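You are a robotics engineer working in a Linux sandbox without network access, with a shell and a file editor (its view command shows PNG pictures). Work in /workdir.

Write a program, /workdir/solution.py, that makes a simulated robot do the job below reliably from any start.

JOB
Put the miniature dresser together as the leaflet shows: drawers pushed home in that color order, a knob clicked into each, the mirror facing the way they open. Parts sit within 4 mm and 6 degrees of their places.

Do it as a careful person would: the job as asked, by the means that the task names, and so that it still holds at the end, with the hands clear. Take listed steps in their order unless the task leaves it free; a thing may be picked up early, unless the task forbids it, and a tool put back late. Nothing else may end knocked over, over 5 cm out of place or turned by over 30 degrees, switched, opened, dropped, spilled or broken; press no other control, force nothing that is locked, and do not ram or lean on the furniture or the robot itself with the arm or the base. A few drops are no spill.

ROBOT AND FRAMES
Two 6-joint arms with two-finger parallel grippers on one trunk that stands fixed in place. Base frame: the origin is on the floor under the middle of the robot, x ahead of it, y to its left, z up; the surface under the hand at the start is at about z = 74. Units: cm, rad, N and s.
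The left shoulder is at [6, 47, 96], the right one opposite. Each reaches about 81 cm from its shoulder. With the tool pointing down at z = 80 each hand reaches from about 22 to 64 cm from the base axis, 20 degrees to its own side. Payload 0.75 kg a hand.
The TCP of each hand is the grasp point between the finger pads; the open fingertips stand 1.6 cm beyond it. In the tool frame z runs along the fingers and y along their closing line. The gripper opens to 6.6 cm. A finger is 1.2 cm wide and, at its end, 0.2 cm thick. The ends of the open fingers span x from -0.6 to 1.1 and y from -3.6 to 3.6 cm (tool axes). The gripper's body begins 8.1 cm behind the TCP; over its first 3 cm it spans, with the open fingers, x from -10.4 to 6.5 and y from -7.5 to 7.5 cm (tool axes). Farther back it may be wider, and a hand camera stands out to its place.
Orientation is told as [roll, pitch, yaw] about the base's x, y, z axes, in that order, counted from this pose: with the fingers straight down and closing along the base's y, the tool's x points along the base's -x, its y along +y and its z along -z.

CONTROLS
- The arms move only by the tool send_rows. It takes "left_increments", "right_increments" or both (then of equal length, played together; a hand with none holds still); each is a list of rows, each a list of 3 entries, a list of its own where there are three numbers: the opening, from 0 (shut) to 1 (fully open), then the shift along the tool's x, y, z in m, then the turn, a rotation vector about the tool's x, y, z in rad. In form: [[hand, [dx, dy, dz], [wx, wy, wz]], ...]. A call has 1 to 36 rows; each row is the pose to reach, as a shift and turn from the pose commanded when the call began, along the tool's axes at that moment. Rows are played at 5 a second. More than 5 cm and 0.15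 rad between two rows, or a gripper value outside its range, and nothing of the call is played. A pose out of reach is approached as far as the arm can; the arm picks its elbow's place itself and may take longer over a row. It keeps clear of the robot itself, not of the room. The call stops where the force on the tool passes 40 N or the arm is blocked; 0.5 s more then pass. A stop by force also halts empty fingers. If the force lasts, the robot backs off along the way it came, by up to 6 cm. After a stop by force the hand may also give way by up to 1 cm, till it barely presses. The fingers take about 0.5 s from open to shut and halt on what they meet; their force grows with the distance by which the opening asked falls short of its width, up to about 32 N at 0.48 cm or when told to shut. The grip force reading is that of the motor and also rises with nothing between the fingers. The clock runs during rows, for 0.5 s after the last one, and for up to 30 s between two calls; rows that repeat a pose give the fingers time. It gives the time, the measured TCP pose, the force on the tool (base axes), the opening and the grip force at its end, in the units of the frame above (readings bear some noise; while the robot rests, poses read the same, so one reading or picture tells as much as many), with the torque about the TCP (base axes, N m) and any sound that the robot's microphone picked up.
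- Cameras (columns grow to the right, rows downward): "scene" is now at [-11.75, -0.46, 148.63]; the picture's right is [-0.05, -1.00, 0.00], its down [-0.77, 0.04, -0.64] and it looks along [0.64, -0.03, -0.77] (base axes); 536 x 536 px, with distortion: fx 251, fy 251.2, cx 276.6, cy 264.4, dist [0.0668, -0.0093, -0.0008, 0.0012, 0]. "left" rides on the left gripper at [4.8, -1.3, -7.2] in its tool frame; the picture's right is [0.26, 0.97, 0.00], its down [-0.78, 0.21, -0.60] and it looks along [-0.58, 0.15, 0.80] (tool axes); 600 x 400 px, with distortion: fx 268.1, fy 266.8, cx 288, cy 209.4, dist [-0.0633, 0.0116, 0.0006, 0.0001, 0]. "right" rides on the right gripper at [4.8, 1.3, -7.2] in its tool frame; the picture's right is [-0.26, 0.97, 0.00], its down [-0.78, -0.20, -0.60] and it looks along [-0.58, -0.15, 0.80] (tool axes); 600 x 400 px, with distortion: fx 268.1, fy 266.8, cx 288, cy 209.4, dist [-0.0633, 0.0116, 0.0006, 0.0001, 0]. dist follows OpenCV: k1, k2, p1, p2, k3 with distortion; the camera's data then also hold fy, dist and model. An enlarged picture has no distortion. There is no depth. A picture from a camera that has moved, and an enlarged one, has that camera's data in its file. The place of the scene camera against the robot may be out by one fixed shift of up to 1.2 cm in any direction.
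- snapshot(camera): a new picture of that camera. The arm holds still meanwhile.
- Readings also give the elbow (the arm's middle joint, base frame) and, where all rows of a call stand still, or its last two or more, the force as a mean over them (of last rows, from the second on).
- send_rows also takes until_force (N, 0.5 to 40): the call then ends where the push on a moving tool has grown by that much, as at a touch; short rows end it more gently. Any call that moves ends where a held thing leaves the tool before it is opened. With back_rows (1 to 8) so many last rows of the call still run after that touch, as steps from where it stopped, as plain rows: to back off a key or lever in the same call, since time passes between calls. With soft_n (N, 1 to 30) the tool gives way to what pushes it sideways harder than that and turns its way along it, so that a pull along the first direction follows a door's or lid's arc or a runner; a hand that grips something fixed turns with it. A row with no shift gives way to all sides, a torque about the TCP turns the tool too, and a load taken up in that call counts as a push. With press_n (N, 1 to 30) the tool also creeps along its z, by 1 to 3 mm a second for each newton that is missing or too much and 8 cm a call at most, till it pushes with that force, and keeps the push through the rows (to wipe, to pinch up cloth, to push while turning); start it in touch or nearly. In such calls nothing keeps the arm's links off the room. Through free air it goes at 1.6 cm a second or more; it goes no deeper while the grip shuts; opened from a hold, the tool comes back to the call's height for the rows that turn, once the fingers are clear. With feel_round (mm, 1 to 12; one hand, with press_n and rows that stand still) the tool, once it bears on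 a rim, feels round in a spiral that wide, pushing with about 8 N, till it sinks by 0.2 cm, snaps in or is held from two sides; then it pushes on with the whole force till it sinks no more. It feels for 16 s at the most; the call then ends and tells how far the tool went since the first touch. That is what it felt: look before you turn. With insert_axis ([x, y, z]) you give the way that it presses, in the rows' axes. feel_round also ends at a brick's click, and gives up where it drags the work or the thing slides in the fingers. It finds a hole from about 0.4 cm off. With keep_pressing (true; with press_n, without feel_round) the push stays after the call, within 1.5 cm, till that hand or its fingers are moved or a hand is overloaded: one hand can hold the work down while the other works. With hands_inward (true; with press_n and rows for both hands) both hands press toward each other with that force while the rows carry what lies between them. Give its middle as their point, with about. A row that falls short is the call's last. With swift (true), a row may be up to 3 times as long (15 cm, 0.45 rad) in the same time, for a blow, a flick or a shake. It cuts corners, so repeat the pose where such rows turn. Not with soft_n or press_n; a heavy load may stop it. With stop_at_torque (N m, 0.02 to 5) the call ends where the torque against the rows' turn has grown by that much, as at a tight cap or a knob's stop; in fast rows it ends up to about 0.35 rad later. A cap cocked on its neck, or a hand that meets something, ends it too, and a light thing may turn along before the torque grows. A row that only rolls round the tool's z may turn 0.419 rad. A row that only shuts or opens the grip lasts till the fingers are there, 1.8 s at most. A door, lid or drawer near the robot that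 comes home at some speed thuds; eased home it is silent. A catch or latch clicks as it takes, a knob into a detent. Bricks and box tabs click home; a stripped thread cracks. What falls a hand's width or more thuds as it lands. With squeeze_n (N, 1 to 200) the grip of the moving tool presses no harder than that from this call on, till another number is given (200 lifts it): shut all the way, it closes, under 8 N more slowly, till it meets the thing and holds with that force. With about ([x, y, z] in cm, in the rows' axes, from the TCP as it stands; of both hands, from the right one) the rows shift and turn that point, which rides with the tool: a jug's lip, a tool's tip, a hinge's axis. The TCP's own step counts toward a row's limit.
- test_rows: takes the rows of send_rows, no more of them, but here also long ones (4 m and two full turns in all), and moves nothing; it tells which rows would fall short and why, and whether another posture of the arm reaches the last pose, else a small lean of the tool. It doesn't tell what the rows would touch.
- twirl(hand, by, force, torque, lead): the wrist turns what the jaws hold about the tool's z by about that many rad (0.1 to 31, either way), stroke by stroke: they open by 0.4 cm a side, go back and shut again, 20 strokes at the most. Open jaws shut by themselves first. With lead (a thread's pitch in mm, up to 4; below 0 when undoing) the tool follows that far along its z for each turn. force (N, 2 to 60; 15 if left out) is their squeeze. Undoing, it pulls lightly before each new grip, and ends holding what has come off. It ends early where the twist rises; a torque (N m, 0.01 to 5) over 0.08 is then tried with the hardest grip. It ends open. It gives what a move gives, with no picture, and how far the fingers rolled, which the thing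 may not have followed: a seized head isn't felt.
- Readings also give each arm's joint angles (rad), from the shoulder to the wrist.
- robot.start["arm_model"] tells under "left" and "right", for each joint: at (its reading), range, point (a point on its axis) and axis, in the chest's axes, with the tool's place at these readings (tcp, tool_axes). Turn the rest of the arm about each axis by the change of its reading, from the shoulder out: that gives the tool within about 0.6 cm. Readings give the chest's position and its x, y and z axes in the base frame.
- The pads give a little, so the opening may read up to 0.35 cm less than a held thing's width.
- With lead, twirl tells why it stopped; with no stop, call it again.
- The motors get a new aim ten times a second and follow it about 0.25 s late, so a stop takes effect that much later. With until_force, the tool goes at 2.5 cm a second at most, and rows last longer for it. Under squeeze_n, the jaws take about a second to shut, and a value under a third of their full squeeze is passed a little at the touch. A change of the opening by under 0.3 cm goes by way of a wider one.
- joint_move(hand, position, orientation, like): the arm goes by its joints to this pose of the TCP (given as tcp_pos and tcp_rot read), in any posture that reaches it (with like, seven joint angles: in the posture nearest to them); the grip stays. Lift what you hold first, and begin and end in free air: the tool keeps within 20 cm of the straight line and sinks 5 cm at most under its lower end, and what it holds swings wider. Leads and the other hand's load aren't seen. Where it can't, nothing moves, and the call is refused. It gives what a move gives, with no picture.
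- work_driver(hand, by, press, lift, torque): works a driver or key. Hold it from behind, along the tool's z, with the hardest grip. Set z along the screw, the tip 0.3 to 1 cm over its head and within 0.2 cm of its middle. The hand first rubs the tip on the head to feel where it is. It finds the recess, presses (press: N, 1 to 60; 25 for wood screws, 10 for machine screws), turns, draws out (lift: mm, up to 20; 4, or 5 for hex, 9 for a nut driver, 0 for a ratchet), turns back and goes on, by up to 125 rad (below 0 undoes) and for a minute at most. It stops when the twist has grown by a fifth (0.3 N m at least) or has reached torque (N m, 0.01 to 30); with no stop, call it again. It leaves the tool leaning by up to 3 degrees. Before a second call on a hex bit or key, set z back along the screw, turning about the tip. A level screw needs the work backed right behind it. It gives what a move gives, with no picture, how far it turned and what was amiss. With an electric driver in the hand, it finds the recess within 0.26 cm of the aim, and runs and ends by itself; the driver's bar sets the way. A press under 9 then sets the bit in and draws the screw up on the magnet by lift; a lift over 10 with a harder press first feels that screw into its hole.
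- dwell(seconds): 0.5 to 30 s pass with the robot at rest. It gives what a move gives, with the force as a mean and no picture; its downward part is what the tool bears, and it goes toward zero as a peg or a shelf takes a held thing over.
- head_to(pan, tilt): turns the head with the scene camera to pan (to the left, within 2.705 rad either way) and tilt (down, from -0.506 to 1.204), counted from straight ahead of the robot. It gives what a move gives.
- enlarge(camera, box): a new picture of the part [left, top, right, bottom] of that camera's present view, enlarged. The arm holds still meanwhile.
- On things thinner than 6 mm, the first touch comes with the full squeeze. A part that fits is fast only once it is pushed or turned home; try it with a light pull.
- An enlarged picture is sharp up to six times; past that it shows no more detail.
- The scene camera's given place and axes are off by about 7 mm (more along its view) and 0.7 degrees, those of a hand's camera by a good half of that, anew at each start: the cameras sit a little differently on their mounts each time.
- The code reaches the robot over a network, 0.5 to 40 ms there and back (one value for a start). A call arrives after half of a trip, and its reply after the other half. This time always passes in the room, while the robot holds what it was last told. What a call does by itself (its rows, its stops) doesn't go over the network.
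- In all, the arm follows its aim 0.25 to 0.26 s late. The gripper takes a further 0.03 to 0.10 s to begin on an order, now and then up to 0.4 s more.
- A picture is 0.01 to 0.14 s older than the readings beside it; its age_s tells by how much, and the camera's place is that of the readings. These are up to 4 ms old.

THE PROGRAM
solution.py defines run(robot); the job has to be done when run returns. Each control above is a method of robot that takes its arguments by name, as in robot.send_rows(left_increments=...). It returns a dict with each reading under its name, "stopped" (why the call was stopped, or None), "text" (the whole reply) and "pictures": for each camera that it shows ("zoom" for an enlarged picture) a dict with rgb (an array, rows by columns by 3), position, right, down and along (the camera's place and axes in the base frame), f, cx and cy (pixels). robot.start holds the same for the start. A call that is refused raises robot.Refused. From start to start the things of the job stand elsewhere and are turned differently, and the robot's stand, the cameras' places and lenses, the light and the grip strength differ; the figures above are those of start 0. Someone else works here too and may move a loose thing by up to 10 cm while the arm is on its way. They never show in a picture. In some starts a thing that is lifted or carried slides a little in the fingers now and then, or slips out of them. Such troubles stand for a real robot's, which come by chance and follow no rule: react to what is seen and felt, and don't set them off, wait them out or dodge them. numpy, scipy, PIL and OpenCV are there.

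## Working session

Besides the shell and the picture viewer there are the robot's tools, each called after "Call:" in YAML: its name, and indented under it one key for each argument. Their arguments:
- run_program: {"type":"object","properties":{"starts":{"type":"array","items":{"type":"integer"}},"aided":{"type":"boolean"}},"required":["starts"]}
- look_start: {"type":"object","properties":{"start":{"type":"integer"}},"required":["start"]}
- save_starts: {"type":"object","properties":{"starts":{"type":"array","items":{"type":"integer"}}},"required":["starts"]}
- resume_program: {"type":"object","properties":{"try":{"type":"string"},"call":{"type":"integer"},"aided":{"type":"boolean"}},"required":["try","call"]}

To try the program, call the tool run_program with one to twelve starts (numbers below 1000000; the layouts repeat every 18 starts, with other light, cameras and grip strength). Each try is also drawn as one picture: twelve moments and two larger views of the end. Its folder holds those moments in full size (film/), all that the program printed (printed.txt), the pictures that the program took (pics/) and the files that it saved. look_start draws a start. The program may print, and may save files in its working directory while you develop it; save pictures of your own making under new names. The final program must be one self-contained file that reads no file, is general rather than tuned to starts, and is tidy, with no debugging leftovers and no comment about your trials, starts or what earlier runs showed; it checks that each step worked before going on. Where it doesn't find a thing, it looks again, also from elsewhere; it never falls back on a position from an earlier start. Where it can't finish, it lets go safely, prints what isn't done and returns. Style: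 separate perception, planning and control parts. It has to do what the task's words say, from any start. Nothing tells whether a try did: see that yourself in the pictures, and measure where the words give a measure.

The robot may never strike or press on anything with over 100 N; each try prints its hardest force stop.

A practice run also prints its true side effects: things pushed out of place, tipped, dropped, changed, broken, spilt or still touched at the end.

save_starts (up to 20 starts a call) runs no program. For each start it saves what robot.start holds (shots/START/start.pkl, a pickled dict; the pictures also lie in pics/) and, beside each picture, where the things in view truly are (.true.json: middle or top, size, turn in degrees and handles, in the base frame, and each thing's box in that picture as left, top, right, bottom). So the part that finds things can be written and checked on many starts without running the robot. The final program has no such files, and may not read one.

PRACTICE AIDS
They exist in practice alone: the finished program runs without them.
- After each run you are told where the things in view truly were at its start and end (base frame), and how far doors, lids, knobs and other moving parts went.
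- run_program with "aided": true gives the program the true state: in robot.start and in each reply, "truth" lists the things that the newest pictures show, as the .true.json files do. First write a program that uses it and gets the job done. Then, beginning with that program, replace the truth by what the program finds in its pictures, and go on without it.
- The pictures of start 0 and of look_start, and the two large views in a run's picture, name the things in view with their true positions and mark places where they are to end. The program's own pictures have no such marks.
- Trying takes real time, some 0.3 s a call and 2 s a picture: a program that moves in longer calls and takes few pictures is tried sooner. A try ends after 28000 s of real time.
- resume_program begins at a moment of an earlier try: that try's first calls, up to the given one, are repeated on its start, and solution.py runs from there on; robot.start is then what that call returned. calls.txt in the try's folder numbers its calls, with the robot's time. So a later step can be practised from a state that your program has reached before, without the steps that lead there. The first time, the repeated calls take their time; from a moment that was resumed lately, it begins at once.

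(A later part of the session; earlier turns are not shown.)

```bash
cd /workdir && cat src/a_geometry.py src/b_shapes.py
```

```text
import itertools
import math

import cv2
import numpy as np
from scipy.spatial import ConvexHull
from scipy.spatial.transform import Rotation

# ======================================================================================
# Geometry (centimetres and radians; poses are 4 x 4 matrices in the base frame)
# ======================================================================================

X, Y, Z = np.eye(3)
TABLE = 74.0


def unit(v):
    v = np.asarray(v, float)
    return v / (np.linalg.norm(v, axis=-1, keepdims=True) + 1e-12)


def norm(v):
    return float(np.linalg.norm(v))


def skew(v):
    return np.array([[0, -v[2], v[1]], [v[2], 0, -v[0]], [-v[1], v[0], 0]], float)


def turn(vector):
    """Rotation matrix of a rotation vector."""
    angle = norm(vector)
    if angle < 1e-12:
        return np.eye(3)
    k = skew(np.asarray(vector) / angle)
    return np.eye(3) + math.sin(angle) * k + (1 - math.cos(angle)) * k @ k


def turn_vector(matrix):
    return cv2.Rodrigues(np.ascontiguousarray(matrix[:3, :3], float))[0].ravel()


def pose(rotation=None, position=(0, 0, 0)):
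    matrix = np.eye(4)
    if rotation is not None:
        matrix[:3, :3] = rotation
    matrix[:3, 3] = position
    return matrix


def shift(x=0.0, y=0.0, z=0.0):
    return pose(None, (x, y, z))


def spin(axis, angle):
    return pose(turn(np.asarray(axis) * angle))


def inverse(matrix):
    return pose(matrix[:3, :3].T, -matrix[:3, :3].T @ matrix[:3, 3])


def apply(matrix, points):
    return np.asarray(points) @ matrix[:3, :3].T + matrix[:3, 3]


def frame(z_axis, x_hint, position=(0, 0, 0)):
    """Pose with this z axis and an x axis as near to the hint as can be."""
    z_axis = unit(z_axis)
    x_axis = unit(np.asarray(x_hint, float) - z_axis * np.dot(x_hint, z_axis))
    return pose(np.c_[x_axis, np.cross(z_axis, x_axis), z_axis], position)


def moved(matrix, step):
    """The pose shifted by step[:3] and turned about its own origin by step[3:] (base axes)."""
    return pose(turn(step[3:]) @ matrix[:3, :3], matrix[:3, 3] + step[:3])


def difference(target, source):
    """The step for which moved(source, step) is the target."""
    return np.r_[target[:3, 3] - source[:3, 3], turn_vector(target[:3, :3] @ source[:3, :3].T)]


def gap(a, b):
    """Distance and angle between two poses."""
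    step = difference(a, b)
    return norm(step[:3]), norm(step[3:])


def line(start, end, step=1.5, turn_step=0.1):
    """Poses along the straight way from start (left out) to end."""
    delta = difference(end, start)
    count = max(1, math.ceil(max(norm(delta[:3]) / step, norm(delta[3:]) / turn_step)))
    return [moved(start, delta * k / count) for k in range(1, count + 1)]


def heading(vector):
    return math.atan2(vector[1], vector[0])


def wrap(angle):
    return (angle + np.pi) % (2 * np.pi) - np.pi


# ======================================================================================
# Arm kinematics
# ======================================================================================

UPPER_ARM, ELBOW_OFFSET, FOREARM, HAND = math.hypot(6, 30), math.atan2(6, 30), 30.0, 20.0
FLANGE = np.array([[0, 0, 1], [0, 1, 0], [-1, 0, 0]], float)
TOOL_DOWN = np.diag([-1.0, 1.0, -1.0])
JOINT_LOW = np.array([-2.9, -1.7, ELBOW_OFFSET + 0.2, -2.95, 0.2, -2.95])
JOINT_HIGH = np.array([2.9, 1.15, 2.95, 2.95, 2.1, 2.95])


def axis_turns(axis, angles):
    """Rotation matrices about a base axis (0, 1 or 2) for an array of angles."""
    cos, sin = np.cos(angles), np.sin(angles)
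    i, j = (axis + 1) % 3, (axis + 2) % 3
    out = np.zeros(np.shape(angles) + (3, 3))
    out[..., axis, axis] = 1
    out[..., i, i], out[..., j, j], out[..., i, j], out[..., j, i] = cos, cos, -sin, sin
    return out


class Kinematics:
    """Closed-form kinematics of one arm. All methods take single postures or arrays of them."""

    def __init__(self, side, chest):
        self.side = side
        self.sign = 1.0 if side == "right" else -1.0
        self.shoulder = np.asarray(chest, float) + (6.0, -47.0 * self.sign, 0.0)

    def from_reading(self, angles):
        s = self.sign
        return np.asarray(angles, float)[[0, 1, 3, 4, 5, 6]] * (s, 1, 1, s, 1, s)

    def to_reading(self, q):
        s = self.sign
        return np.insert(q * (s, 1, 1, s, 1, s), 2, 0.0)

    def links(self, q):
        """Elbow point, wrist point, tool pose and the six joint axes."""
        q = np.asarray(q, float)
        waist = axis_turns(2, q[..., 0])
        elbow = self.shoulder + waist @ axis_turns(1, q[..., 1]) @ (6.0, 0.0, 30.0)
        forearm = waist @ axis_turns(1, q[..., 1] + q[..., 2] - np.pi / 2)
        wrist = elbow + FOREARM * forearm[..., 0]
        rolled = forearm @ axis_turns(0, q[..., 3])
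        hand = rolled @ axis_turns(1, q[..., 4]) @ axis_turns(0, q[..., 5])
        tool = np.zeros(q.shape[:-1] + (4, 4))
        tool[..., :3, :3], tool[..., :3, 3], tool[..., 3, 3] = hand @ FLANGE, wrist + HAND * hand[..., 0], 1
        axes = np.stack([waist[..., 2], waist[..., 1], waist[..., 1], forearm[..., 0], rolled[..., 1], hand[..., 0]], -2)
        return elbow, wrist, tool, axes

    def tool(self, q):
        return self.links(q)[2]

    def jacobian(self, q):
        elbow, wrist, tool, axes = self.links(q)
        pivots = np.array([self.shoulder, self.shoulder, elbow, wrist, wrist, wrist])
        return np.c_[np.cross(axes, tool[:3, 3] - pivots), axes].T

    def solve(self, tool):
        """Joint angles for tool poses (elbow up, wrist bent forward) and whether they are within reach."""
        tool = np.asarray(tool, float)
        wrist = tool[..., :3, 3] - HAND * tool[..., :3, 2] - self.shoulder
        out, up = np.hypot(wrist[..., 0], wrist[..., 1]), wrist[..., 2]
        cos = (out ** 2 + up ** 2 - UPPER_ARM ** 2 - FOREARM ** 2) / (2 * UPPER_ARM * FOREARM)
        bend = np.arccos(np.clip(cos, -1, 1))
        lean = np.arctan2(out, up) - np.arctan2(FOREARM * np.sin(bend), UPPER_ARM + FOREARM * np.cos(bend))
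        waist = np.arctan2(wrist[..., 1], wrist[..., 0])
        forearm = axis_turns(2, waist) @ axis_turns(1, lean + bend - np.pi / 2)
        m = np.swapaxes(forearm, -1, -2) @ tool[..., :3, :3] @ FLANGE.T
        q = np.stack([waist, lean - ELBOW_OFFSET, bend + ELBOW_OFFSET, np.arctan2(m[..., 1, 0], -m[..., 2, 0]),
                      np.arccos(np.clip(m[..., 0, 0], -1, 1)), np.arctan2(m[..., 0, 1], m[..., 0, 2])], -1)
        return q, ((q > JOINT_LOW) & (q < JOINT_HIGH)).all(-1)


# ======================================================================================
# Shapes of the parts
# ======================================================================================

UNKNOWN, BENCH, MAHOGANY, OAK, COPPER, CREAM, GREEN, TEAL, BLUE, ROBOT, HOLE, GLASS, BRASS = range(13)


class Piece:
    """A convex solid swept between two outlines, with its face planes and its edges."""

    def __init__(self, lower, upper, material, round_sides=False, rims=(True, True)):
        lower, upper = np.asarray(lower, float), np.asarray(upper, float)
        self.material, self.points = material, np.vstack([lower, upper])
        self.centre = self.points.mean(0)
        self.radius = np.linalg.norm(self.points - self.centre, axis=1).max()
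        after, above = np.roll(lower, -1, 0), np.roll(upper, -1, 0)
        cap = np.cross(lower - lower.mean(0), after - lower.mean(0)).sum(0)
        normals = unit(np.vstack([np.cross(above - lower, upper - after), cap, cap]))
        anchors = np.vstack([(lower + after + upper + above) / 4, lower.mean(0), upper.mean(0)])
        normals *= np.sign(((anchors - self.centre) * normals).sum(1))[:, None]
        self.normals, self.offsets = normals, (normals * anchors).sum(1)
        sides, count = normals[:-2], len(lower)
        before = np.roll(sides, 1, 0)
        smooth = (sides * before).sum(1) > (0.0 if round_sides else 0.85)
        edges = [(lower, upper, sides, before, smooth)]
        for ring, following, normal, sharp in ((lower, after, normals[-2], rims[0]), (upper, above, normals[-1], rims[1])):
            if sharp:
                edges.append((ring, following, sides, np.tile(normal, (count, 1)), np.zeros(count, bool)))
        self.edges = [np.concatenate(column) for column in zip(*edges)]


def prism(outline, axis, low, high, material, **options):
    """An outline in the two other axes (in rising order), drawn out along an axis."""
    outline = np.asarray(outline, float)
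    return Piece(np.insert(outline, axis, low, 1), np.insert(outline, axis, high, 1), material, **options)


def block(xs, ys, zs, material):
    return prism([(xs[0], ys[0]), (xs[1], ys[0]), (xs[1], ys[1]), (xs[0], ys[1])], 2, zs[0], zs[1], material)


def ellipse(a, b, centre=(0, 0), count=16):
    angles = (np.arange(count) + 0.5) * 2 * np.pi / count
    return np.c_[np.cos(angles) * a, np.sin(angles) * b] + centre


def rounded(half_x, half_y, radius, centre=(0, 0), steps=3):
    corners = [(1, 1), (-1, 1), (-1, -1), (1, -1)]
    return np.array([(sx * (half_x - radius) + radius * math.cos(a), sy * (half_y - radius) + radius * math.sin(a))
                     for k, (sx, sy) in enumerate(corners)
                     for a in (k + np.arange(steps + 1) / steps) * np.pi / 2]) + centre


def lathe(profile, material, centre=(0, 0), count=16):
    """A turned solid about a vertical axis; the profile lists (height, radius)."""
    rings = [np.insert(ellipse(r, r, centre, count), 2, z, 1) for z, r in profile]
    return [Piece(rings[k], rings[k + 1], material, round_sides=True)
            for k in range(len(rings) - 1) if profile[k + 1][0] > profile[k][0]]


def mark(outline, axis, level, outward, material=HOLE):
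    """A hole or an inlay, drawn as a film on a face."""
    return prism(outline, axis, level - 0.01 * outward, level + 0.004 * outward, material, round_sides=True, rims=(False, True))


def balance(points, up):
    """The direction, near the given one, that points up when these points have come to rest on a level."""
    planes, centre = ConvexHull(points).equations, (points.min(0) + points.max(0)) / 2
    for _ in range(2):
        up = -planes[(planes[:, :3] @ up / (planes[:, :3] @ centre + planes[:, 3])).argmax(), :3]
    return up


class Shape:
    """The pieces that a camera sees, and the boxes (low corner, high corner) that a hand must keep off.

    A stance is a way of resting on the bench: the shape's own direction that then points up, and the
    angle after which it looks the same again when it is turned on the spot. The usual stances come first.
    """

    def __init__(self, name, pieces, boxes=None, stances=(), usual=1, paints=None):
        self.name, self.pieces, self.usual = name, pieces, usual
        self.paints = paints or (pieces[0].material,)
        self.points = np.vstack([piece.points for piece in pieces])
        self.low, self.high = self.points.min(0), self.points.max(0)
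        self.centre, self.radius = (self.low + self.high) / 2, norm(self.high - self.low) / 2
        self.hull = self.points[ConvexHull(self.points).vertices]
        self.stances = [(balance(self.hull, np.asarray(up, float)), period) for up, period in stances]
        self.boxes = np.array([(self.low, self.high)] if boxes is None else boxes, float)
        self.edges = [np.concatenate(column) for column in zip(*(piece.edges for piece in pieces))]


# The carcass stands on its origin; x runs across it, y toward its back.
WALL_IN, WALL_OUT, FRONT, BACK, FLOOR, CROWN = 5.42, 6.3, -4.75, 4.27, 4.28, 22.58
GROOVES, GROOVE_WIDTH = (8.8, 13.5, 18.2), 0.62
BAYS = (6.4, 11.13, 15.83, 20.5)
DOWELS = [(x, y) for x in (-5.86, 5.86) for y in (-2.85, 2.85)]
DEPTH = 8.9
BOSS_Y, BOSS_TOP, PLATE = 1.15, 2.4, 0.79
PEG, TAB = 0.8, 1.2
COLOUR_ORDER = (("cream", CREAM), ("green", GREEN), ("teal", TEAL), ("blue", BLUE))


def carcass_shape():
    pieces = [prism(rounded(6.68, 5.08, 0.3, steps=1), 2, 3.56, FLOOR, MAHOGANY),
              block((-WALL_OUT, WALL_OUT), (BACK, BACK + 0.5), (FLOOR, CROWN), OAK)]
    cuts = [FLOOR] + [z + way * GROOVE_WIDTH / 2 for z in GROOVES for way in (-1, 1)] + [CROWN]
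    leg = [(0, 0.6), (0.37, 0.75), (0.79, 0.5), (2.16, 0.91), (2.88, 0.63), (3.56, 0.89)]
    for side in (-1, 1):
        pieces.append(block((side * 5.83, side * WALL_OUT), (FRONT, BACK), (FLOOR, CROWN), MAHOGANY))
        pieces += [block((side * WALL_IN, side * 5.83), (FRONT, BACK), cuts[k:k + 2], MAHOGANY) for k in (0, 2, 4, 6)]
        for y in (-4.16, 4.16):
            pieces += lathe(leg, MAHOGANY, (side * 5.6, y), 10)
    for spot in DOWELS:
        pieces += lathe([(CROWN, 0.31), (CROWN + 0.4, 0.31), (CROWN + 0.77, 0.14)], OAK, spot, 10)
    return Shape("carcass", pieces, [((-6.7, -5.1, 0), (6.7, 5.1, FLOOR)), ((-WALL_OUT, BACK, FLOOR), (WALL_OUT, BACK + 0.5, CROWN)),
                                     ((-WALL_OUT, FRONT, FLOOR), (-WALL_IN, BACK, CROWN + 0.5)),
                                     ((WALL_IN, FRONT, FLOOR), (WALL_OUT, BACK, CROWN + 0.5))],
                 stances=[(up, 360) for up in (Z, -Y, X, -X, Y)], paints=(MAHOGANY, OAK))


def drawer_shape(name, paint):
    """The origin is the middle of the front; the axes are those of the carcass."""
    end = DEPTH - 0.15
    pieces = [block((-5.3, 5.3), (0, 0.9), (-2, 2), paint), mark(ellipse(0.33, 0.33, count=12), 1, 0, -1),
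              block((-5.2, 5.2), (0.9, end), (-1.99, -1.65), OAK), block((-5.2, 5.2), (end - 0.3, end), (-1.65, 1.7), paint),
              block((-4, 4), (end, DEPTH), (-1, 1), paint)]
    pieces += [block((side * 5.2, side * 4.9), (0.9, end), (-1.65, 1.7), paint) for side in (-1, 1)]
    boxes = [((-5.3, 0, -2), (5.3, 0.9, 2)), ((-5.2, 0, -2), (5.2, DEPTH, -1.65)), ((-5.2, end - 0.3, -2), (5.2, DEPTH, 1.7)),
             ((-5.2, 0, -2), (-4.9, DEPTH, 1.7)), ((4.9, 0, -2), (5.2, DEPTH, 1.7))]
    return Shape(name, pieces, boxes, stances=[(up, 360) for up in (-Y, Z, -Z, X, -X, Y)])


def top_shape():
    pieces = [prism(rounded(7, 5.45, 0.5), 2, 0, PLATE, MAHOGANY),
              prism(rounded(3.48, 1.15, 0.45, (0, BOSS_Y)), 2, PLATE, BOSS_TOP, MAHOGANY),
              mark(rounded(1.67, 0.32, 0.3, (0, BOSS_Y)), 2, BOSS_TOP, 1)]
    pieces += [mark(ellipse(0.34, 0.34, spot, 12), 2, level, way) for spot in DOWELS for level, way in ((PLATE, 1), (0, -1))]
    return Shape("top", pieces, [((-7, -5.45, 0), (7, 5.45, PLATE)), ((-3.5, BOSS_Y - 1.15, PLATE), (3.5, BOSS_Y + 1.15, BOSS_TOP))],
                 stances=[(Z, 360), ((0, -0.3, -1), 360), (-Z, 360)])


def mirror_shape():
    """The origin is the end of the tab; the glass faces -y."""
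    centre = (0, 4.63)
    return Shape("mirror", [prism(ellipse(2.9, 3.47, centre, 32), 1, -0.355, 0.355, COPPER),
                            mark(ellipse(2.29, 2.83, centre, 32), 1, -0.355, -1, GLASS),
                            block((-2, 2), (-0.355, 0.355), (TAB, 2.0), COPPER), block((-1.5, 1.5), (-0.2, 0.2), (0, TAB), COPPER)],
                 stances=[(-Y, 360), (Y, 360)], usual=2)


def knob_shape():
    """The origin is where the peg meets the flange."""
    return Shape("knob", lathe([(-PEG, 0.17), (0.15 - PEG, 0.27), (0, 0.27)], BRASS, count=10)
                 + lathe([(0, 0.64), (0.12, 0.64), (0.12, 0.38), (0.6, 0.38), (0.6, 0.6), (0.8, 0.85), (1.45, 0.85), (1.95, 0.65)], COPPER),
                 stances=[(Z, 0), (-Z, 0), ((1, 0, -0.1), 360)], usual=3, paints=(COPPER,))


# Where the parts belong: in the carcass's frame, and for a knob in its drawer's.
SHELF_SEATS = [shift(0, BACK - DEPTH / 2, z) for z in GROOVES]
DRAWER_SEATS = [shift(0, BACK - DEPTH, z) for z in reversed(BAYS)]
TOP_SEAT, MIRROR_SEAT, KNOB_SEAT = shift(z=CROWN), shift(0, BOSS_Y, CROWN + BOSS_TOP - TAB), spin(X, np.pi / 2)

HOLDER_HOLES, HOLDER_HEIGHT = [(x, y) for x in (-2.5, 2.5) for y in (-2.5, 2.5)], 1.2
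RACK_SLOTS, RACK_HEIGHT = (-8.88, -2.88, 3.12, 9.12), 1.6
SILL_BEHIND_RACK, SILL_HEIGHT = 14.6, 11.0

CARCASS, TOP, MIRROR, KNOB = carcass_shape(), top_shape(), mirror_shape(), knob_shape()
DRAWERS = [drawer_shape(name, paint) for name, paint in COLOUR_ORDER]
SHELF = Shape("shelf", [prism(rounded(5.75, DEPTH / 2, 0.23, steps=1), 2, -0.25, 0.25, OAK)], stances=[(Z, 180)])
RACK = Shape("rack", [block((-10.47, 10.47), (-6.6, 6.6), (0, RACK_HEIGHT), OAK)], stances=[(Z, 360)])
HOLDER = Shape("holder", [block((-4.19, 4.19), (-4.19, 4.19), (0, HOLDER_HEIGHT), OAK)]
               + [mark(ellipse(0.34, 0.34, spot, 12), 2, HOLDER_HEIGHT, 1) for spot in HOLDER_HOLES], stances=[(Z, 90)])
WORKTOP = Shape("bench", [block((16, 70), (-90, 90), (-3, 0), BENCH)], [((16, -120, -10), (90, 120, 0))])
# The window sill has its origin on the bench under its lip; leaflets lean on it, left of the rack.
SILL = Shape("sill", [block((0, 16), (-100, 22), (SILL_HEIGHT - 1.2, SILL_HEIGHT), UNKNOWN)],
             [((0, -120, SILL_HEIGHT - 1.2), (30, 120, SILL_HEIGHT)), ((2, -120, 0), (30, 120, SILL_HEIGHT)),
              ((0, 11, SILL_HEIGHT), (30, 120, 20)), ((1.5, 11, 20), (30, 120, 30)), ((3.5, 11, 30), (30, 120, 41))])

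# The hand, in the tool frame. A finger's sections are (z, lowest x, highest x, inner y, outer y).
FINGER_SECTIONS = np.array([(1.59, -0.18, 0.85, 0.0, 0.1), (-2.68, -1.65, 1.67, 0.4, 2.1), (-5.5, -2.65, 2.43, 0.68, 2.74), (-8.1, -2.2, 2.4, 0.7, 2.8)])
PINCH = np.array([0.33, 0.0, 1.6])


def finger_shape(side):
    rings = [[(a, side * i, z), (b, side * i, z), (b, side * o, z), (a, side * o, z)] for z, a, b, i, o in FINGER_SECTIONS]
    return Shape("finger", [Piece(rings[k], rings[k + 1], ROBOT) for k in range(len(rings) - 1)])


FINGERS = {side: finger_shape(side) for side in (-1, 1)}
PALM = Shape("palm", [prism([(-1.8, -7.7), (1.8, -7.7), (3.2, 0), (1.8, 7.7), (-1.8, 7.7), (-3.2, 0)], 2, -11.2, -8.1, ROBOT),
                      block((-3, 3), (-3, 3), (-21, -11.2), ROBOT), block((-10.6, -3), (-2.6, 2.6), (-16, -10), ROBOT)])
LENS = Shape("lens", [block((-1.3, 1.3), (-1.3, 3.0), (-2.4, -0.3), ROBOT)])
LIMB = Shape("limb", [block((-3.5, 3.5), (-3.5, 3.5), (-3, 33), ROBOT)])
```

```bash
cd /workdir && cat src/c_vision.py
```

```text
# ======================================================================================
# Perception: fitting shapes to pictures
# ======================================================================================

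class Frame:
    """A node in the tree of poses. It may carry a shape, and may be uncertain."""

    def __init__(self, local, parent=None, shape=None, name=None):
        self.local, self.parent, self.shape = np.array(local, float), parent, shape
        self.name = name or (shape.name if shape else "")

    @property
    def world(self):
        return self.local if self.parent is None else self.parent.world @ self.local

    def put(self, world):
        self.local = world if self.parent is None else inverse(self.parent.world) @ world

    def attach(self, parent):
        world = self.world
        self.parent = parent
        self.put(world)

    def under(self, other):
        return self is other or (self.parent is not None and self.parent.under(other))

    @property
    def middle(self):
        return apply(self.world, self.shape.centre) if self.shape else self.world[:3, 3]


class Obstacles:
    """The boxes of some bodies, for measuring distances (which are cut off at FAR)."""

    FAR = 8.0

    def __init__(self, bodies):
        worlds = np.array([body.world for body in bodies for _ in body.shape.boxes]).reshape(-1, 4, 4)
        boxes = np.array([box for body in bodies for box in body.shape.boxes]).reshape(-1, 2, 3)
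        self.axes, self.halves = worlds[:, :3, :3], (boxes[:, 1] - boxes[:, 0]) / 2
        self.centres = worlds[:, :3, 3] + np.einsum("bij,bj->bi", self.axes, boxes.mean(1))
        self.spans = np.einsum("bij,bj->bi", np.abs(self.axes), self.halves) + self.FAR

    def distance(self, points):
        flat = points.reshape(-1, 3)
        nearest, low, high = np.full(len(flat), self.FAR), flat.min(0), flat.max(0)
        for k in np.flatnonzero(((self.centres + self.spans > low) & (self.centres - self.spans < high)).all(1)):
            x, y, z = np.abs(self.axes[k].T @ (flat - self.centres[k]).T) - self.halves[k][:, None]
            outside = np.sqrt(np.maximum(x, 0) ** 2 + np.maximum(y, 0) ** 2 + np.maximum(z, 0) ** 2)
            nearest = np.minimum(nearest, outside + np.minimum(np.maximum(np.maximum(x, y), z), 0))
        return nearest.reshape(points.shape[:-1])


class Freedom:
    """How far a frame may be off: standard deviations along and about given axes (cm, degrees), or a covariance."""

    def __init__(self, node, shifts=0.0, turns=0.0, axes=None, pivot=None, covariance=None):
        self.node, self.prior = node, node.local.copy()
        axes = np.eye(3) if axes is None else axes[:3, :3]
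        self.basis = inverse(node.world) @ pose(axes, node.middle if pivot is None else pivot)
        if covariance is None:
            self.root = np.diag(np.r_[np.broadcast_to(shifts, 3), np.radians(np.broadcast_to(turns, 3))])
        else:
            self.root = np.linalg.cholesky(covariance)
        self.value = np.zeros(6)

    def set(self, value):
        self.value = value
        step = self.root @ value
        self.node.local = self.prior @ self.basis @ pose(turn(step[3:]), step[:3]) @ inverse(self.basis)

    def motion(self, points):
        """How points riding on the frame move with each of the six values: (n, 6, 3)."""
        here = self.node.world @ self.basis
        axes = (here[:3, :3] @ turn(-self.root[3:] @ self.value)).T
        out = np.empty((len(points), 6, 3))
        out[:, :3] = axes
        out[:, 3:] = np.cross(axes[None], (points - here[:3, 3])[:, None])
        return self.root.T @ out


class View:
    """A picture without distortion, and the camera frame that it was taken from."""

    def __init__(self, picture, camera, palette=None):
        self.camera, self.palette = camera, palette
        self.f, self.centre = float(picture["f"]), np.array([picture["cx"], picture["cy"]], float) - 0.5
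        rgb = np.asarray(picture["rgb"])
        self.size = np.array(rgb.shape[1::-1])
        if picture.get("dist") is not None:
            lens = np.array([[self.f, 0, self.centre[0]], [0, picture.get("fy", self.f), self.centre[1]], [0, 0, 1]])
            ideal = lens.copy()
            ideal[1, 1] = self.f
            maps = cv2.initUndistortRectifyMap(lens, np.asarray(picture["dist"], float), None, ideal, rgb.shape[1::-1], cv2.CV_32FC1)
            rgb = cv2.remap(rgb, *maps, cv2.INTER_LINEAR, borderMode=cv2.BORDER_REPLICATE)
        self.image = cv2.GaussianBlur(rgb.astype(np.float32), (0, 0), 0.7)
        self.maps = {}

    def project(self, points):
        local = apply(inverse(self.camera.world), points)
        depth = np.maximum(local[..., 2], 0.5)
        return local[..., :2] / depth[..., None] * self.f + self.centre, local[..., 2]

    def rays(self, pixels):
        pixels = np.atleast_2d(pixels)
        return unit(np.c_[(pixels - self.centre) / self.f, np.ones(len(pixels))]) @ self.camera.world[:3, :3].T

    def on_level(self, pixels, height):
        eye, rays = self.camera.world[:3, 3], self.rays(pixels)
        return eye + rays * ((height - eye[2]) / np.minimum(rays[:, 2], -1e-3))[:, None]

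    def inside(self, pixels, margin=3):
        return ((pixels > margin) & (pixels < self.size - 1 - margin)).all(-1)

    def sample(self, pixels):
        flat = np.asarray(pixels, np.float32).reshape(len(pixels), -1, 2)
        out = cv2.remap(self.image, flat, None, cv2.INTER_LINEAR, borderMode=cv2.BORDER_REPLICATE)
        return out.reshape(np.shape(pixels)[:-1] + (3,))

    def small(self, stride):
        if stride not in self.maps:
            width, height = self.size // stride
            self.maps[stride] = cv2.resize(self.image[:height * stride, :width * stride], (width, height), interpolation=cv2.INTER_AREA)
        return self.maps[stride]

    def edge_map(self, stride, bearing):
        """Coarse map of the edges whose normal points along one of eight bearings."""
        if (stride, "edge", 0) not in self.maps:
            image = self.small(stride)
            level = cv2.blur(image.mean(2), (3, 3))[..., None] + 12
            layers = np.dstack([image / 1.0, unit(image + 6).astype(np.float32)])
            gain = np.dstack([1 / level] * 3 + [np.full_like(level, 2.0)] * 3)
            gx, gy = (np.dstack([cv2.Sobel(layers[..., k:k + 3], cv2.CV_32F, a, b) for k in (0, 3)]) * gain / 4 for a, b in ((1, 0), (0, 1)))
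            xx, yy, xy = (gx * gx).sum(2), (gy * gy).sum(2), (gx * gy).sum(2)
            size = np.sqrt(xx + yy)
            strength = size ** 2 / (size ** 2 + 0.25 ** 2)
            for k in range(8):
                angle = k * np.pi / 4
                aligned = ((xx - yy) * math.cos(angle) + 2 * xy * math.sin(angle)) / (xx + yy + 1e-9)
                self.maps[stride, "edge", k] = cv2.GaussianBlur(strength * np.maximum(aligned, 0) ** 2, (0, 0), 0.7)
        return self.maps[stride, "edge", bearing]

    def material_map(self, stride, material):
        if (stride, material) not in self.maps:
            self.maps[stride, material] = self.palette.likeness(self.small(stride), material).astype(np.float32)
        return self.maps[stride, material]


def cast(eye, rays, bodies):
    """First hit of each ray: distance, index of the body (-1 for none), material and surface normal."""
    count = len(rays)
    distance, owner = np.full(count, 1e4), np.full(count, -1)
    material, normal = np.zeros(count, int), np.zeros((count, 3))

    def near(start, ways, centre, radius):
        to_centre = centre - start
        along = ways @ to_centre
        return np.flatnonzero((to_centre @ to_centre - along * along < radius * radius) & (along > -radius))

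    for index, body in enumerate(bodies):
        world, shape = body.world, body.shape
        chosen = near(eye, rays, apply(world, shape.centre), shape.radius)
        if not len(chosen):
            continue
        start, ways = (eye - world[:3, 3]) @ world[:3, :3], rays[chosen] @ world[:3, :3]
        for piece in shape.pieces:
            some = near(start, ways, piece.centre, piece.radius)
            if not len(some):
                continue
            slope = ways[some] @ piece.normals.T
            crossing = (piece.offsets - piece.normals @ start) / np.where(slope == 0, 1e-12, slope)
            entries = np.where(slope < 0, crossing, -1e9)
            face, entry = entries.argmax(1), entries.max(1)
            hit = (entry < np.where(slope >= 0, crossing, 1e9).min(1)) & (entry > 0) & (entry < distance[chosen[some]])
            ids = chosen[some[hit]]
            distance[ids], owner[ids], material[ids] = entry[hit], index, piece.material
            normal[ids] = piece.normals[face[hit]] @ world[:3, :3].T
    return distance, owner, material, normal


class Outline:
    """The edges of one body that a view should show, as short strokes with the materials on their sides."""

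    def __init__(self, view, body, scenery, budget=220, margin=4):
        self.view, self.body = view, body
        world, eye = body.world, view.camera.world[:3, 3]
        start, end, normal_a, normal_b, smooth = body.shape.edges
        to_eye = apply(inverse(world), eye) - start
        front_a, front_b = (to_eye * normal_a).sum(1) > 0, (to_eye * normal_b).sum(1) > 0
        ids = np.flatnonzero(np.where(smooth, front_a != front_b, front_a | front_b))
        (a, depth_a), (b, depth_b) = view.project(apply(world, start[ids])), view.project(apply(world, end[ids]))
        length = np.minimum(np.linalg.norm(b - a, axis=1), 2000) * (np.minimum(depth_a, depth_b) > 1)
        spacing = float(np.clip(length.sum() / (3 * budget), 7, 22))
        counts = np.where(length > 1, np.ceil(length / spacing), 0).astype(int)
        edge = np.repeat(np.arange(len(ids)), counts)
        share = (np.arange(len(edge)) - np.repeat(np.cumsum(counts) - counts, counts) + 0.5) / counts[edge]
        self.edge, self.share = ids[edge], share
        self.points = start[self.edge] + share[:, None] * (end - start)[self.edge]
        self.pixels = view.project(apply(world, self.points))[0]
        self.across = unit((b - a)[edge][:, ::-1] * (1, -1))
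        self.length = (length / np.maximum(counts, 1))[edge]
        self.weight = np.minimum(self.length / 8, 1)
        self.sides = np.zeros((len(edge), 2), int)
        self.own = np.zeros((len(edge), 2), bool)
        self.keep(view.inside(self.pixels, margin))
        if len(self.edge):
            self.sort_out([body] + [other for other in scenery if other is not body], eye)

    def keep(self, mask):
        for name in ("edge", "share", "points", "pixels", "across", "length", "weight", "sides", "own"):
            setattr(self, name, getattr(self, name)[mask])

    def sort_out(self, bodies, eye):
        """Drop hidden strokes and those with the same surface on both sides."""
        count = len(self.edge)
        pixels = np.vstack([self.pixels, self.pixels - 1.5 * self.across, self.pixels + 1.5 * self.across])
        rays = self.view.rays(pixels)
        distance, owner, material, normal = (np.reshape(v, (3, count) + v.shape[1:]) for v in cast(eye, rays, bodies))
        spots = eye + rays.reshape(3, count, 3) * distance[..., None]
        reach = np.linalg.norm(apply(self.body.world, self.points) - eye, axis=1)
        step = np.abs(((spots[2] - spots[1]) * normal[1]).sum(1))
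        contrast = np.select([material[1] != material[2], (normal[1] * normal[2]).sum(1) < 0.88, step > 0.2], [1.0, 0.6, 0.4], 0.0)
        self.weight, self.sides, self.own = self.weight * contrast, material[1:].T, owner[1:].T == 0
        robot_sides = int(self.body.shape.paints == (ROBOT,))
        self.keep((distance[0] > reach - 0.06) & self.own.any(1) & (contrast > 0) & ((self.sides == ROBOT).sum(1) == robot_sides))

    def measure(self, reach):
        """Find the edges in the picture within reach (pixels) across each stroke."""
        steps = np.arange(-reach - 4, reach + 5)
        along = self.across[:, ::-1] * (1, -1) * np.minimum(self.length, 14)[:, None]
        grid = (self.pixels[:, None, None] + along[:, None, None] * np.linspace(-0.4, 0.4, 5)[None, :, None, None]
                + self.across[:, None, None] * steps[None, None, :, None])
        profile = self.view.sample(grid).mean(1)
        slope = profile[:, 2:] - profile[:, :-2]
        size = np.linalg.norm(slope, axis=2)
        left, middle, right = size[:, 2:-4], size[:, 3:-3], size[:, 4:-2]
        before, after = profile[:, 2:-6], profile[:, 6:-2]
        level = (before + after).mean(2) / 2 + 12
        tint = np.linalg.norm(unit(before + 6) - unit(after + 6), axis=2)
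        contrast = middle / level + 1.5 * tint
        strength = np.where((middle >= left) & (middle > right) & (middle > 1.5), contrast / (contrast + 0.15), 0)
        if self.view.palette is not None:
            for side, colours in enumerate((before, after)):
                likeness = self.view.palette.likeness(colours, self.sides[:, side, None], 2.5)
                floor = np.where(self.own[:, side], 0.15, 0.5)[:, None]
                strength = strength * (floor + (1 - floor) * likeness)
        best = np.argsort(-strength, axis=1)[:, :max(3, min(10, reach // 2))]
        rows = np.arange(len(best))[:, None]
        bend = np.minimum((left - 2 * middle + right)[rows, best], -1e-6)
        self.found = best - reach + np.clip(0.5 * (left - right)[rows, best] / bend, -0.5, 0.5)
        self.strength = strength[rows, best]

    def flow(self, freedoms):
        """Pixel motion of each stroke with each value of the freedoms: (n, 6 per freedom, 2)."""
        points, camera = apply(self.body.world, self.points), self.view.camera.world
        local = apply(inverse(camera), points)
        out = np.zeros((len(points), 6 * len(freedoms), 2))
        for k, freedom in enumerate(freedoms):
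            sign = int(self.body.under(freedom.node)) - int(self.view.camera.under(freedom.node))
            if sign:
                motion = freedom.motion(points) @ camera[:3, :3] * sign
                out[:, 6 * k:6 * k + 6] = (motion[..., :2] - motion[..., 2:] * (local[:, :2] / local[:, 2:])[:, None]) \
                    * (self.view.f / local[:, 2])[:, None, None]
        return out


def sweep(outlines, reach, stride, count=1):
    """The best pixel shifts, within reach, of outlines in one view: a list of (score, shift)."""
    view, span = outlines[0].view, int(reach / stride) + 1
    total, weight_sum = np.zeros((2 * span + 1, 2 * span + 1), np.float32), 0.0
    padded = {}

    def window(key, pixel):
        if key not in padded:
            layer = view.edge_map(stride, key[1]) if isinstance(key, tuple) else view.material_map(stride, key)
            padded[key] = np.pad(layer, span + 8, constant_values=0.2)
        column, row = (np.floor((pixel + 0.5) / stride).astype(int) + 8)
        return padded[key][row:row + 2 * span + 1, column:column + 2 * span + 1]

    for o in outlines:
        bearings = np.rint(np.arctan2(o.across[:, 1], o.across[:, 0]) * 8 / np.pi).astype(int) % 8
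        for pixel, across, weight, sides, own, bearing in zip(o.pixels, o.across, o.weight, o.sides, o.own, bearings):
            layer = window(("edge", bearing), pixel)
            if view.palette is not None:
                for material, mine, way in zip(sides, own, (-1, 1)):
                    offset = across * way * (1 + 0.8 * stride)
                    if mine and material != HOLE:
                        layer = layer + 0.5 * window(material, pixel + offset) / own.sum()
                        if sides[0] != sides[1]:
                            layer = layer - 0.3 * window(material, pixel - offset) / own.sum()
            total += weight * layer
            weight_sum += weight
    total /= weight_sum
    rows, columns = np.nonzero(total == cv2.dilate(total, np.ones((5, 5), np.uint8)))
    shifts = (np.c_[columns, rows] - span) * stride
    scores = total[rows, columns] - 0.06 * (shifts ** 2).sum(1) / reach ** 2
    return [(float(scores[k]), shifts[k]) for k in np.argsort(-scores)[:count]]


class Fit:
    """Moves the free frames till the outlines of the given bodies lie on the edges in the views."""

    def __init__(self, views, bodies, freedoms, scenery):
        self.views, self.bodies, self.freedoms, self.scenery = views, bodies, freedoms, scenery
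        self.outlines, self.covariance = [], np.eye(6 * len(freedoms))

    @property
    def values(self):
        return np.concatenate([freedom.value for freedom in self.freedoms])

    def set(self, values):
        for freedom, value in zip(self.freedoms, values.reshape(-1, 6)):
            freedom.set(value)

    def linearise(self, reach, redraw=True):
        if redraw:
            outlines = (Outline(view, body, self.scenery) for view in self.views for body in self.bodies)
            self.outlines = [outline for outline in outlines if len(outline.edge) > 3]
        for outline in self.outlines:
            outline.pixels = outline.view.project(apply(outline.body.world, outline.points))[0]
            outline.measure(reach)
        if not self.outlines:
            return False
        self.slopes = np.vstack([np.einsum("ndk,nk->nd", o.flow(self.freedoms), o.across) for o in self.outlines])
        self.found, self.strength, self.weight = (np.concatenate([getattr(o, name) for o in self.outlines])
                                                  for name in ("found", "strength", "weight"))
        return True

    def support(self, steps, blur):
        """How well each edge found suits its stroke after each of these steps: (steps, strokes, edges)."""
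        miss = self.found - (steps @ self.slopes.T)[..., None]
        return self.strength * np.exp(-0.5 * np.minimum((miss / blur) ** 2, 50)), miss

    def climb(self, steps, blurs):
        """Expectation and maximisation from each starting step, with ever sharper matching."""
        start = self.values
        for blur in blurs:
            support, miss = self.support(steps, blur)
            support = support ** 2
            total = support.sum(2)
            pull = (support * miss).sum(2) / (total + 1e-9)
            weight = 0.3 * self.weight * total / (total + 0.04) / blur ** 2
            information = np.einsum("hn,ni,nj->hij", weight, self.slopes, self.slopes, optimize=True) + np.eye(len(start))
            steps = steps + np.linalg.solve(information, ((weight * pull) @ self.slopes - start - steps)[..., None])[..., 0]
        scores = self.support(steps, blurs[-1])[0].max(2) @ self.weight - 0.5 * ((start + steps) ** 2).sum(1)
        best = scores.argmax()
        self.covariance, self.score = np.linalg.inv(information[best]), scores[best]
        return steps[best]

    def search(self, reach, random, tries=1500):
        """One round that tries many steps of up to about reach pixels."""
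        if not self.linearise(reach):
            return
        grip = (self.slopes.T * self.weight) @ self.slopes / self.weight.sum()
        spread = np.linalg.inv(np.eye(len(grip)) + grip * (4.0 / reach) ** 2)
        steps = random.standard_normal((tries, len(grip))) @ np.linalg.cholesky(spread).T * random.uniform(0.2, 1.3, (tries, 1))
        blur, grid = max(1.5, reach / 7), np.arange(-reach - 1, reach + 2)
        table = (self.strength[:, None] * np.exp(-0.5 * ((self.found[:, None] - grid[:, None]) / blur) ** 2)).max(2)
        table[:, [0, -1]] = 0
        cells = np.clip(np.rint(steps @ self.slopes.T).astype(int) + reach + 1, 0, len(grid) - 1)
        scores = table[np.arange(len(table)), cells] @ self.weight - 0.5 * ((self.values + steps) ** 2).sum(1)
        starts = np.vstack([0 * steps[:1], steps[np.argsort(-scores)[:9]]])
        self.set(self.values + self.climb(starts, np.geomspace(blur * 1.3, 1.1, 7)))

    def polish(self, redraw=True):
        if self.linearise(4, redraw):
            self.set(self.values + self.climb(np.zeros((1, 6 * len(self.freedoms))), (1.5, 1.2, 1.0, 0.8, 0.8)))

    def slide(self, outlines, pixel_shift):
        """Take the likeliest step that moves these outlines by so many pixels."""
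        flow = np.concatenate([o.flow(self.freedoms) for o in outlines])
        grip = np.einsum("nik,njk->ij", flow, flow) / len(flow) / 4
        pull = flow.mean(0) @ pixel_shift / 4
        self.set(self.values + np.linalg.solve(grip + np.eye(len(grip)), pull))

    def locate(self, view, reach, stride=3, count=3, reaches=(14, 7)):
        """Sweep one view for the bodies, fit from each likely place and keep the best fit."""
        outlines = [o for o in (Outline(view, body, self.scenery, 120) for body in self.bodies) if len(o.edge) > 3]
        start, best = self.values, None
        peaks = sweep(outlines, reach, stride, count) if outlines else []
        for score, pixel_shift in peaks:
            if score > 0.75 * peaks[0][0]:
                self.set(start)
                self.slide(outlines, pixel_shift)
                quality = self.run(reaches).match()[0] - 0.003 * (self.values ** 2).sum()
                if best is None or quality > best[0]:
                    best = (quality, self.values, self.outlines, self.covariance)
        if best is not None:
            self.set(best[1])
            self.outlines, self.covariance = best[2:]
        return self

    def solve(self):
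        """Fit with as wide a search as the freedoms call for."""
        if self.linearise(4):
            spread = np.percentile(np.linalg.norm(self.slopes, axis=1), 75)
            reach = int(np.clip(2.5 * spread, 5, 26))
            if spread > 12:
                self.locate(self.views[0], 3 * spread, int(np.clip(spread / 5, 3, 8)), 4, (26, 12, 6))
            else:
                self.run((reach, reach // 2) if reach > 9 else (reach,))
        return self

    def restart(self, count, reaches):
        """Fit from several starting points that the freedoms allow, and keep the best fit."""
        random, results = np.random.default_rng(0), []
        for k in range(count):
            self.set(random.standard_normal(len(self.values)) * (k > 0))
            results.append((self.run(reaches).match()[0] - 0.003 * (self.values ** 2).sum(), self.values))
        self.set(max(results, key=lambda result: result[0])[1])
        return self.run(())

    def run(self, reaches=(16, 8)):
        random = np.random.default_rng(0)
        for reach in reaches:
            self.search(reach, random)
        self.polish()
        return self

    def match(self, body=None, view=None):
        """The share of the expected edges that are seen in place, and how many strokes were looked for."""
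        seen = total = 0.0
        for o in self.outlines:
            if body in (None, o.body) and view in (None, o.view):
                miss = o.found - ((o.view.project(apply(o.body.world, o.points))[0] - o.pixels) * o.across).sum(1)[:, None]
                seen += (np.minimum(o.strength / 0.5, 1) * np.exp(-0.5 * (miss / 1.2) ** 2)).max(1) @ o.weight
                total += o.weight.sum()
        return seen / max(total, 1e-6), total
```

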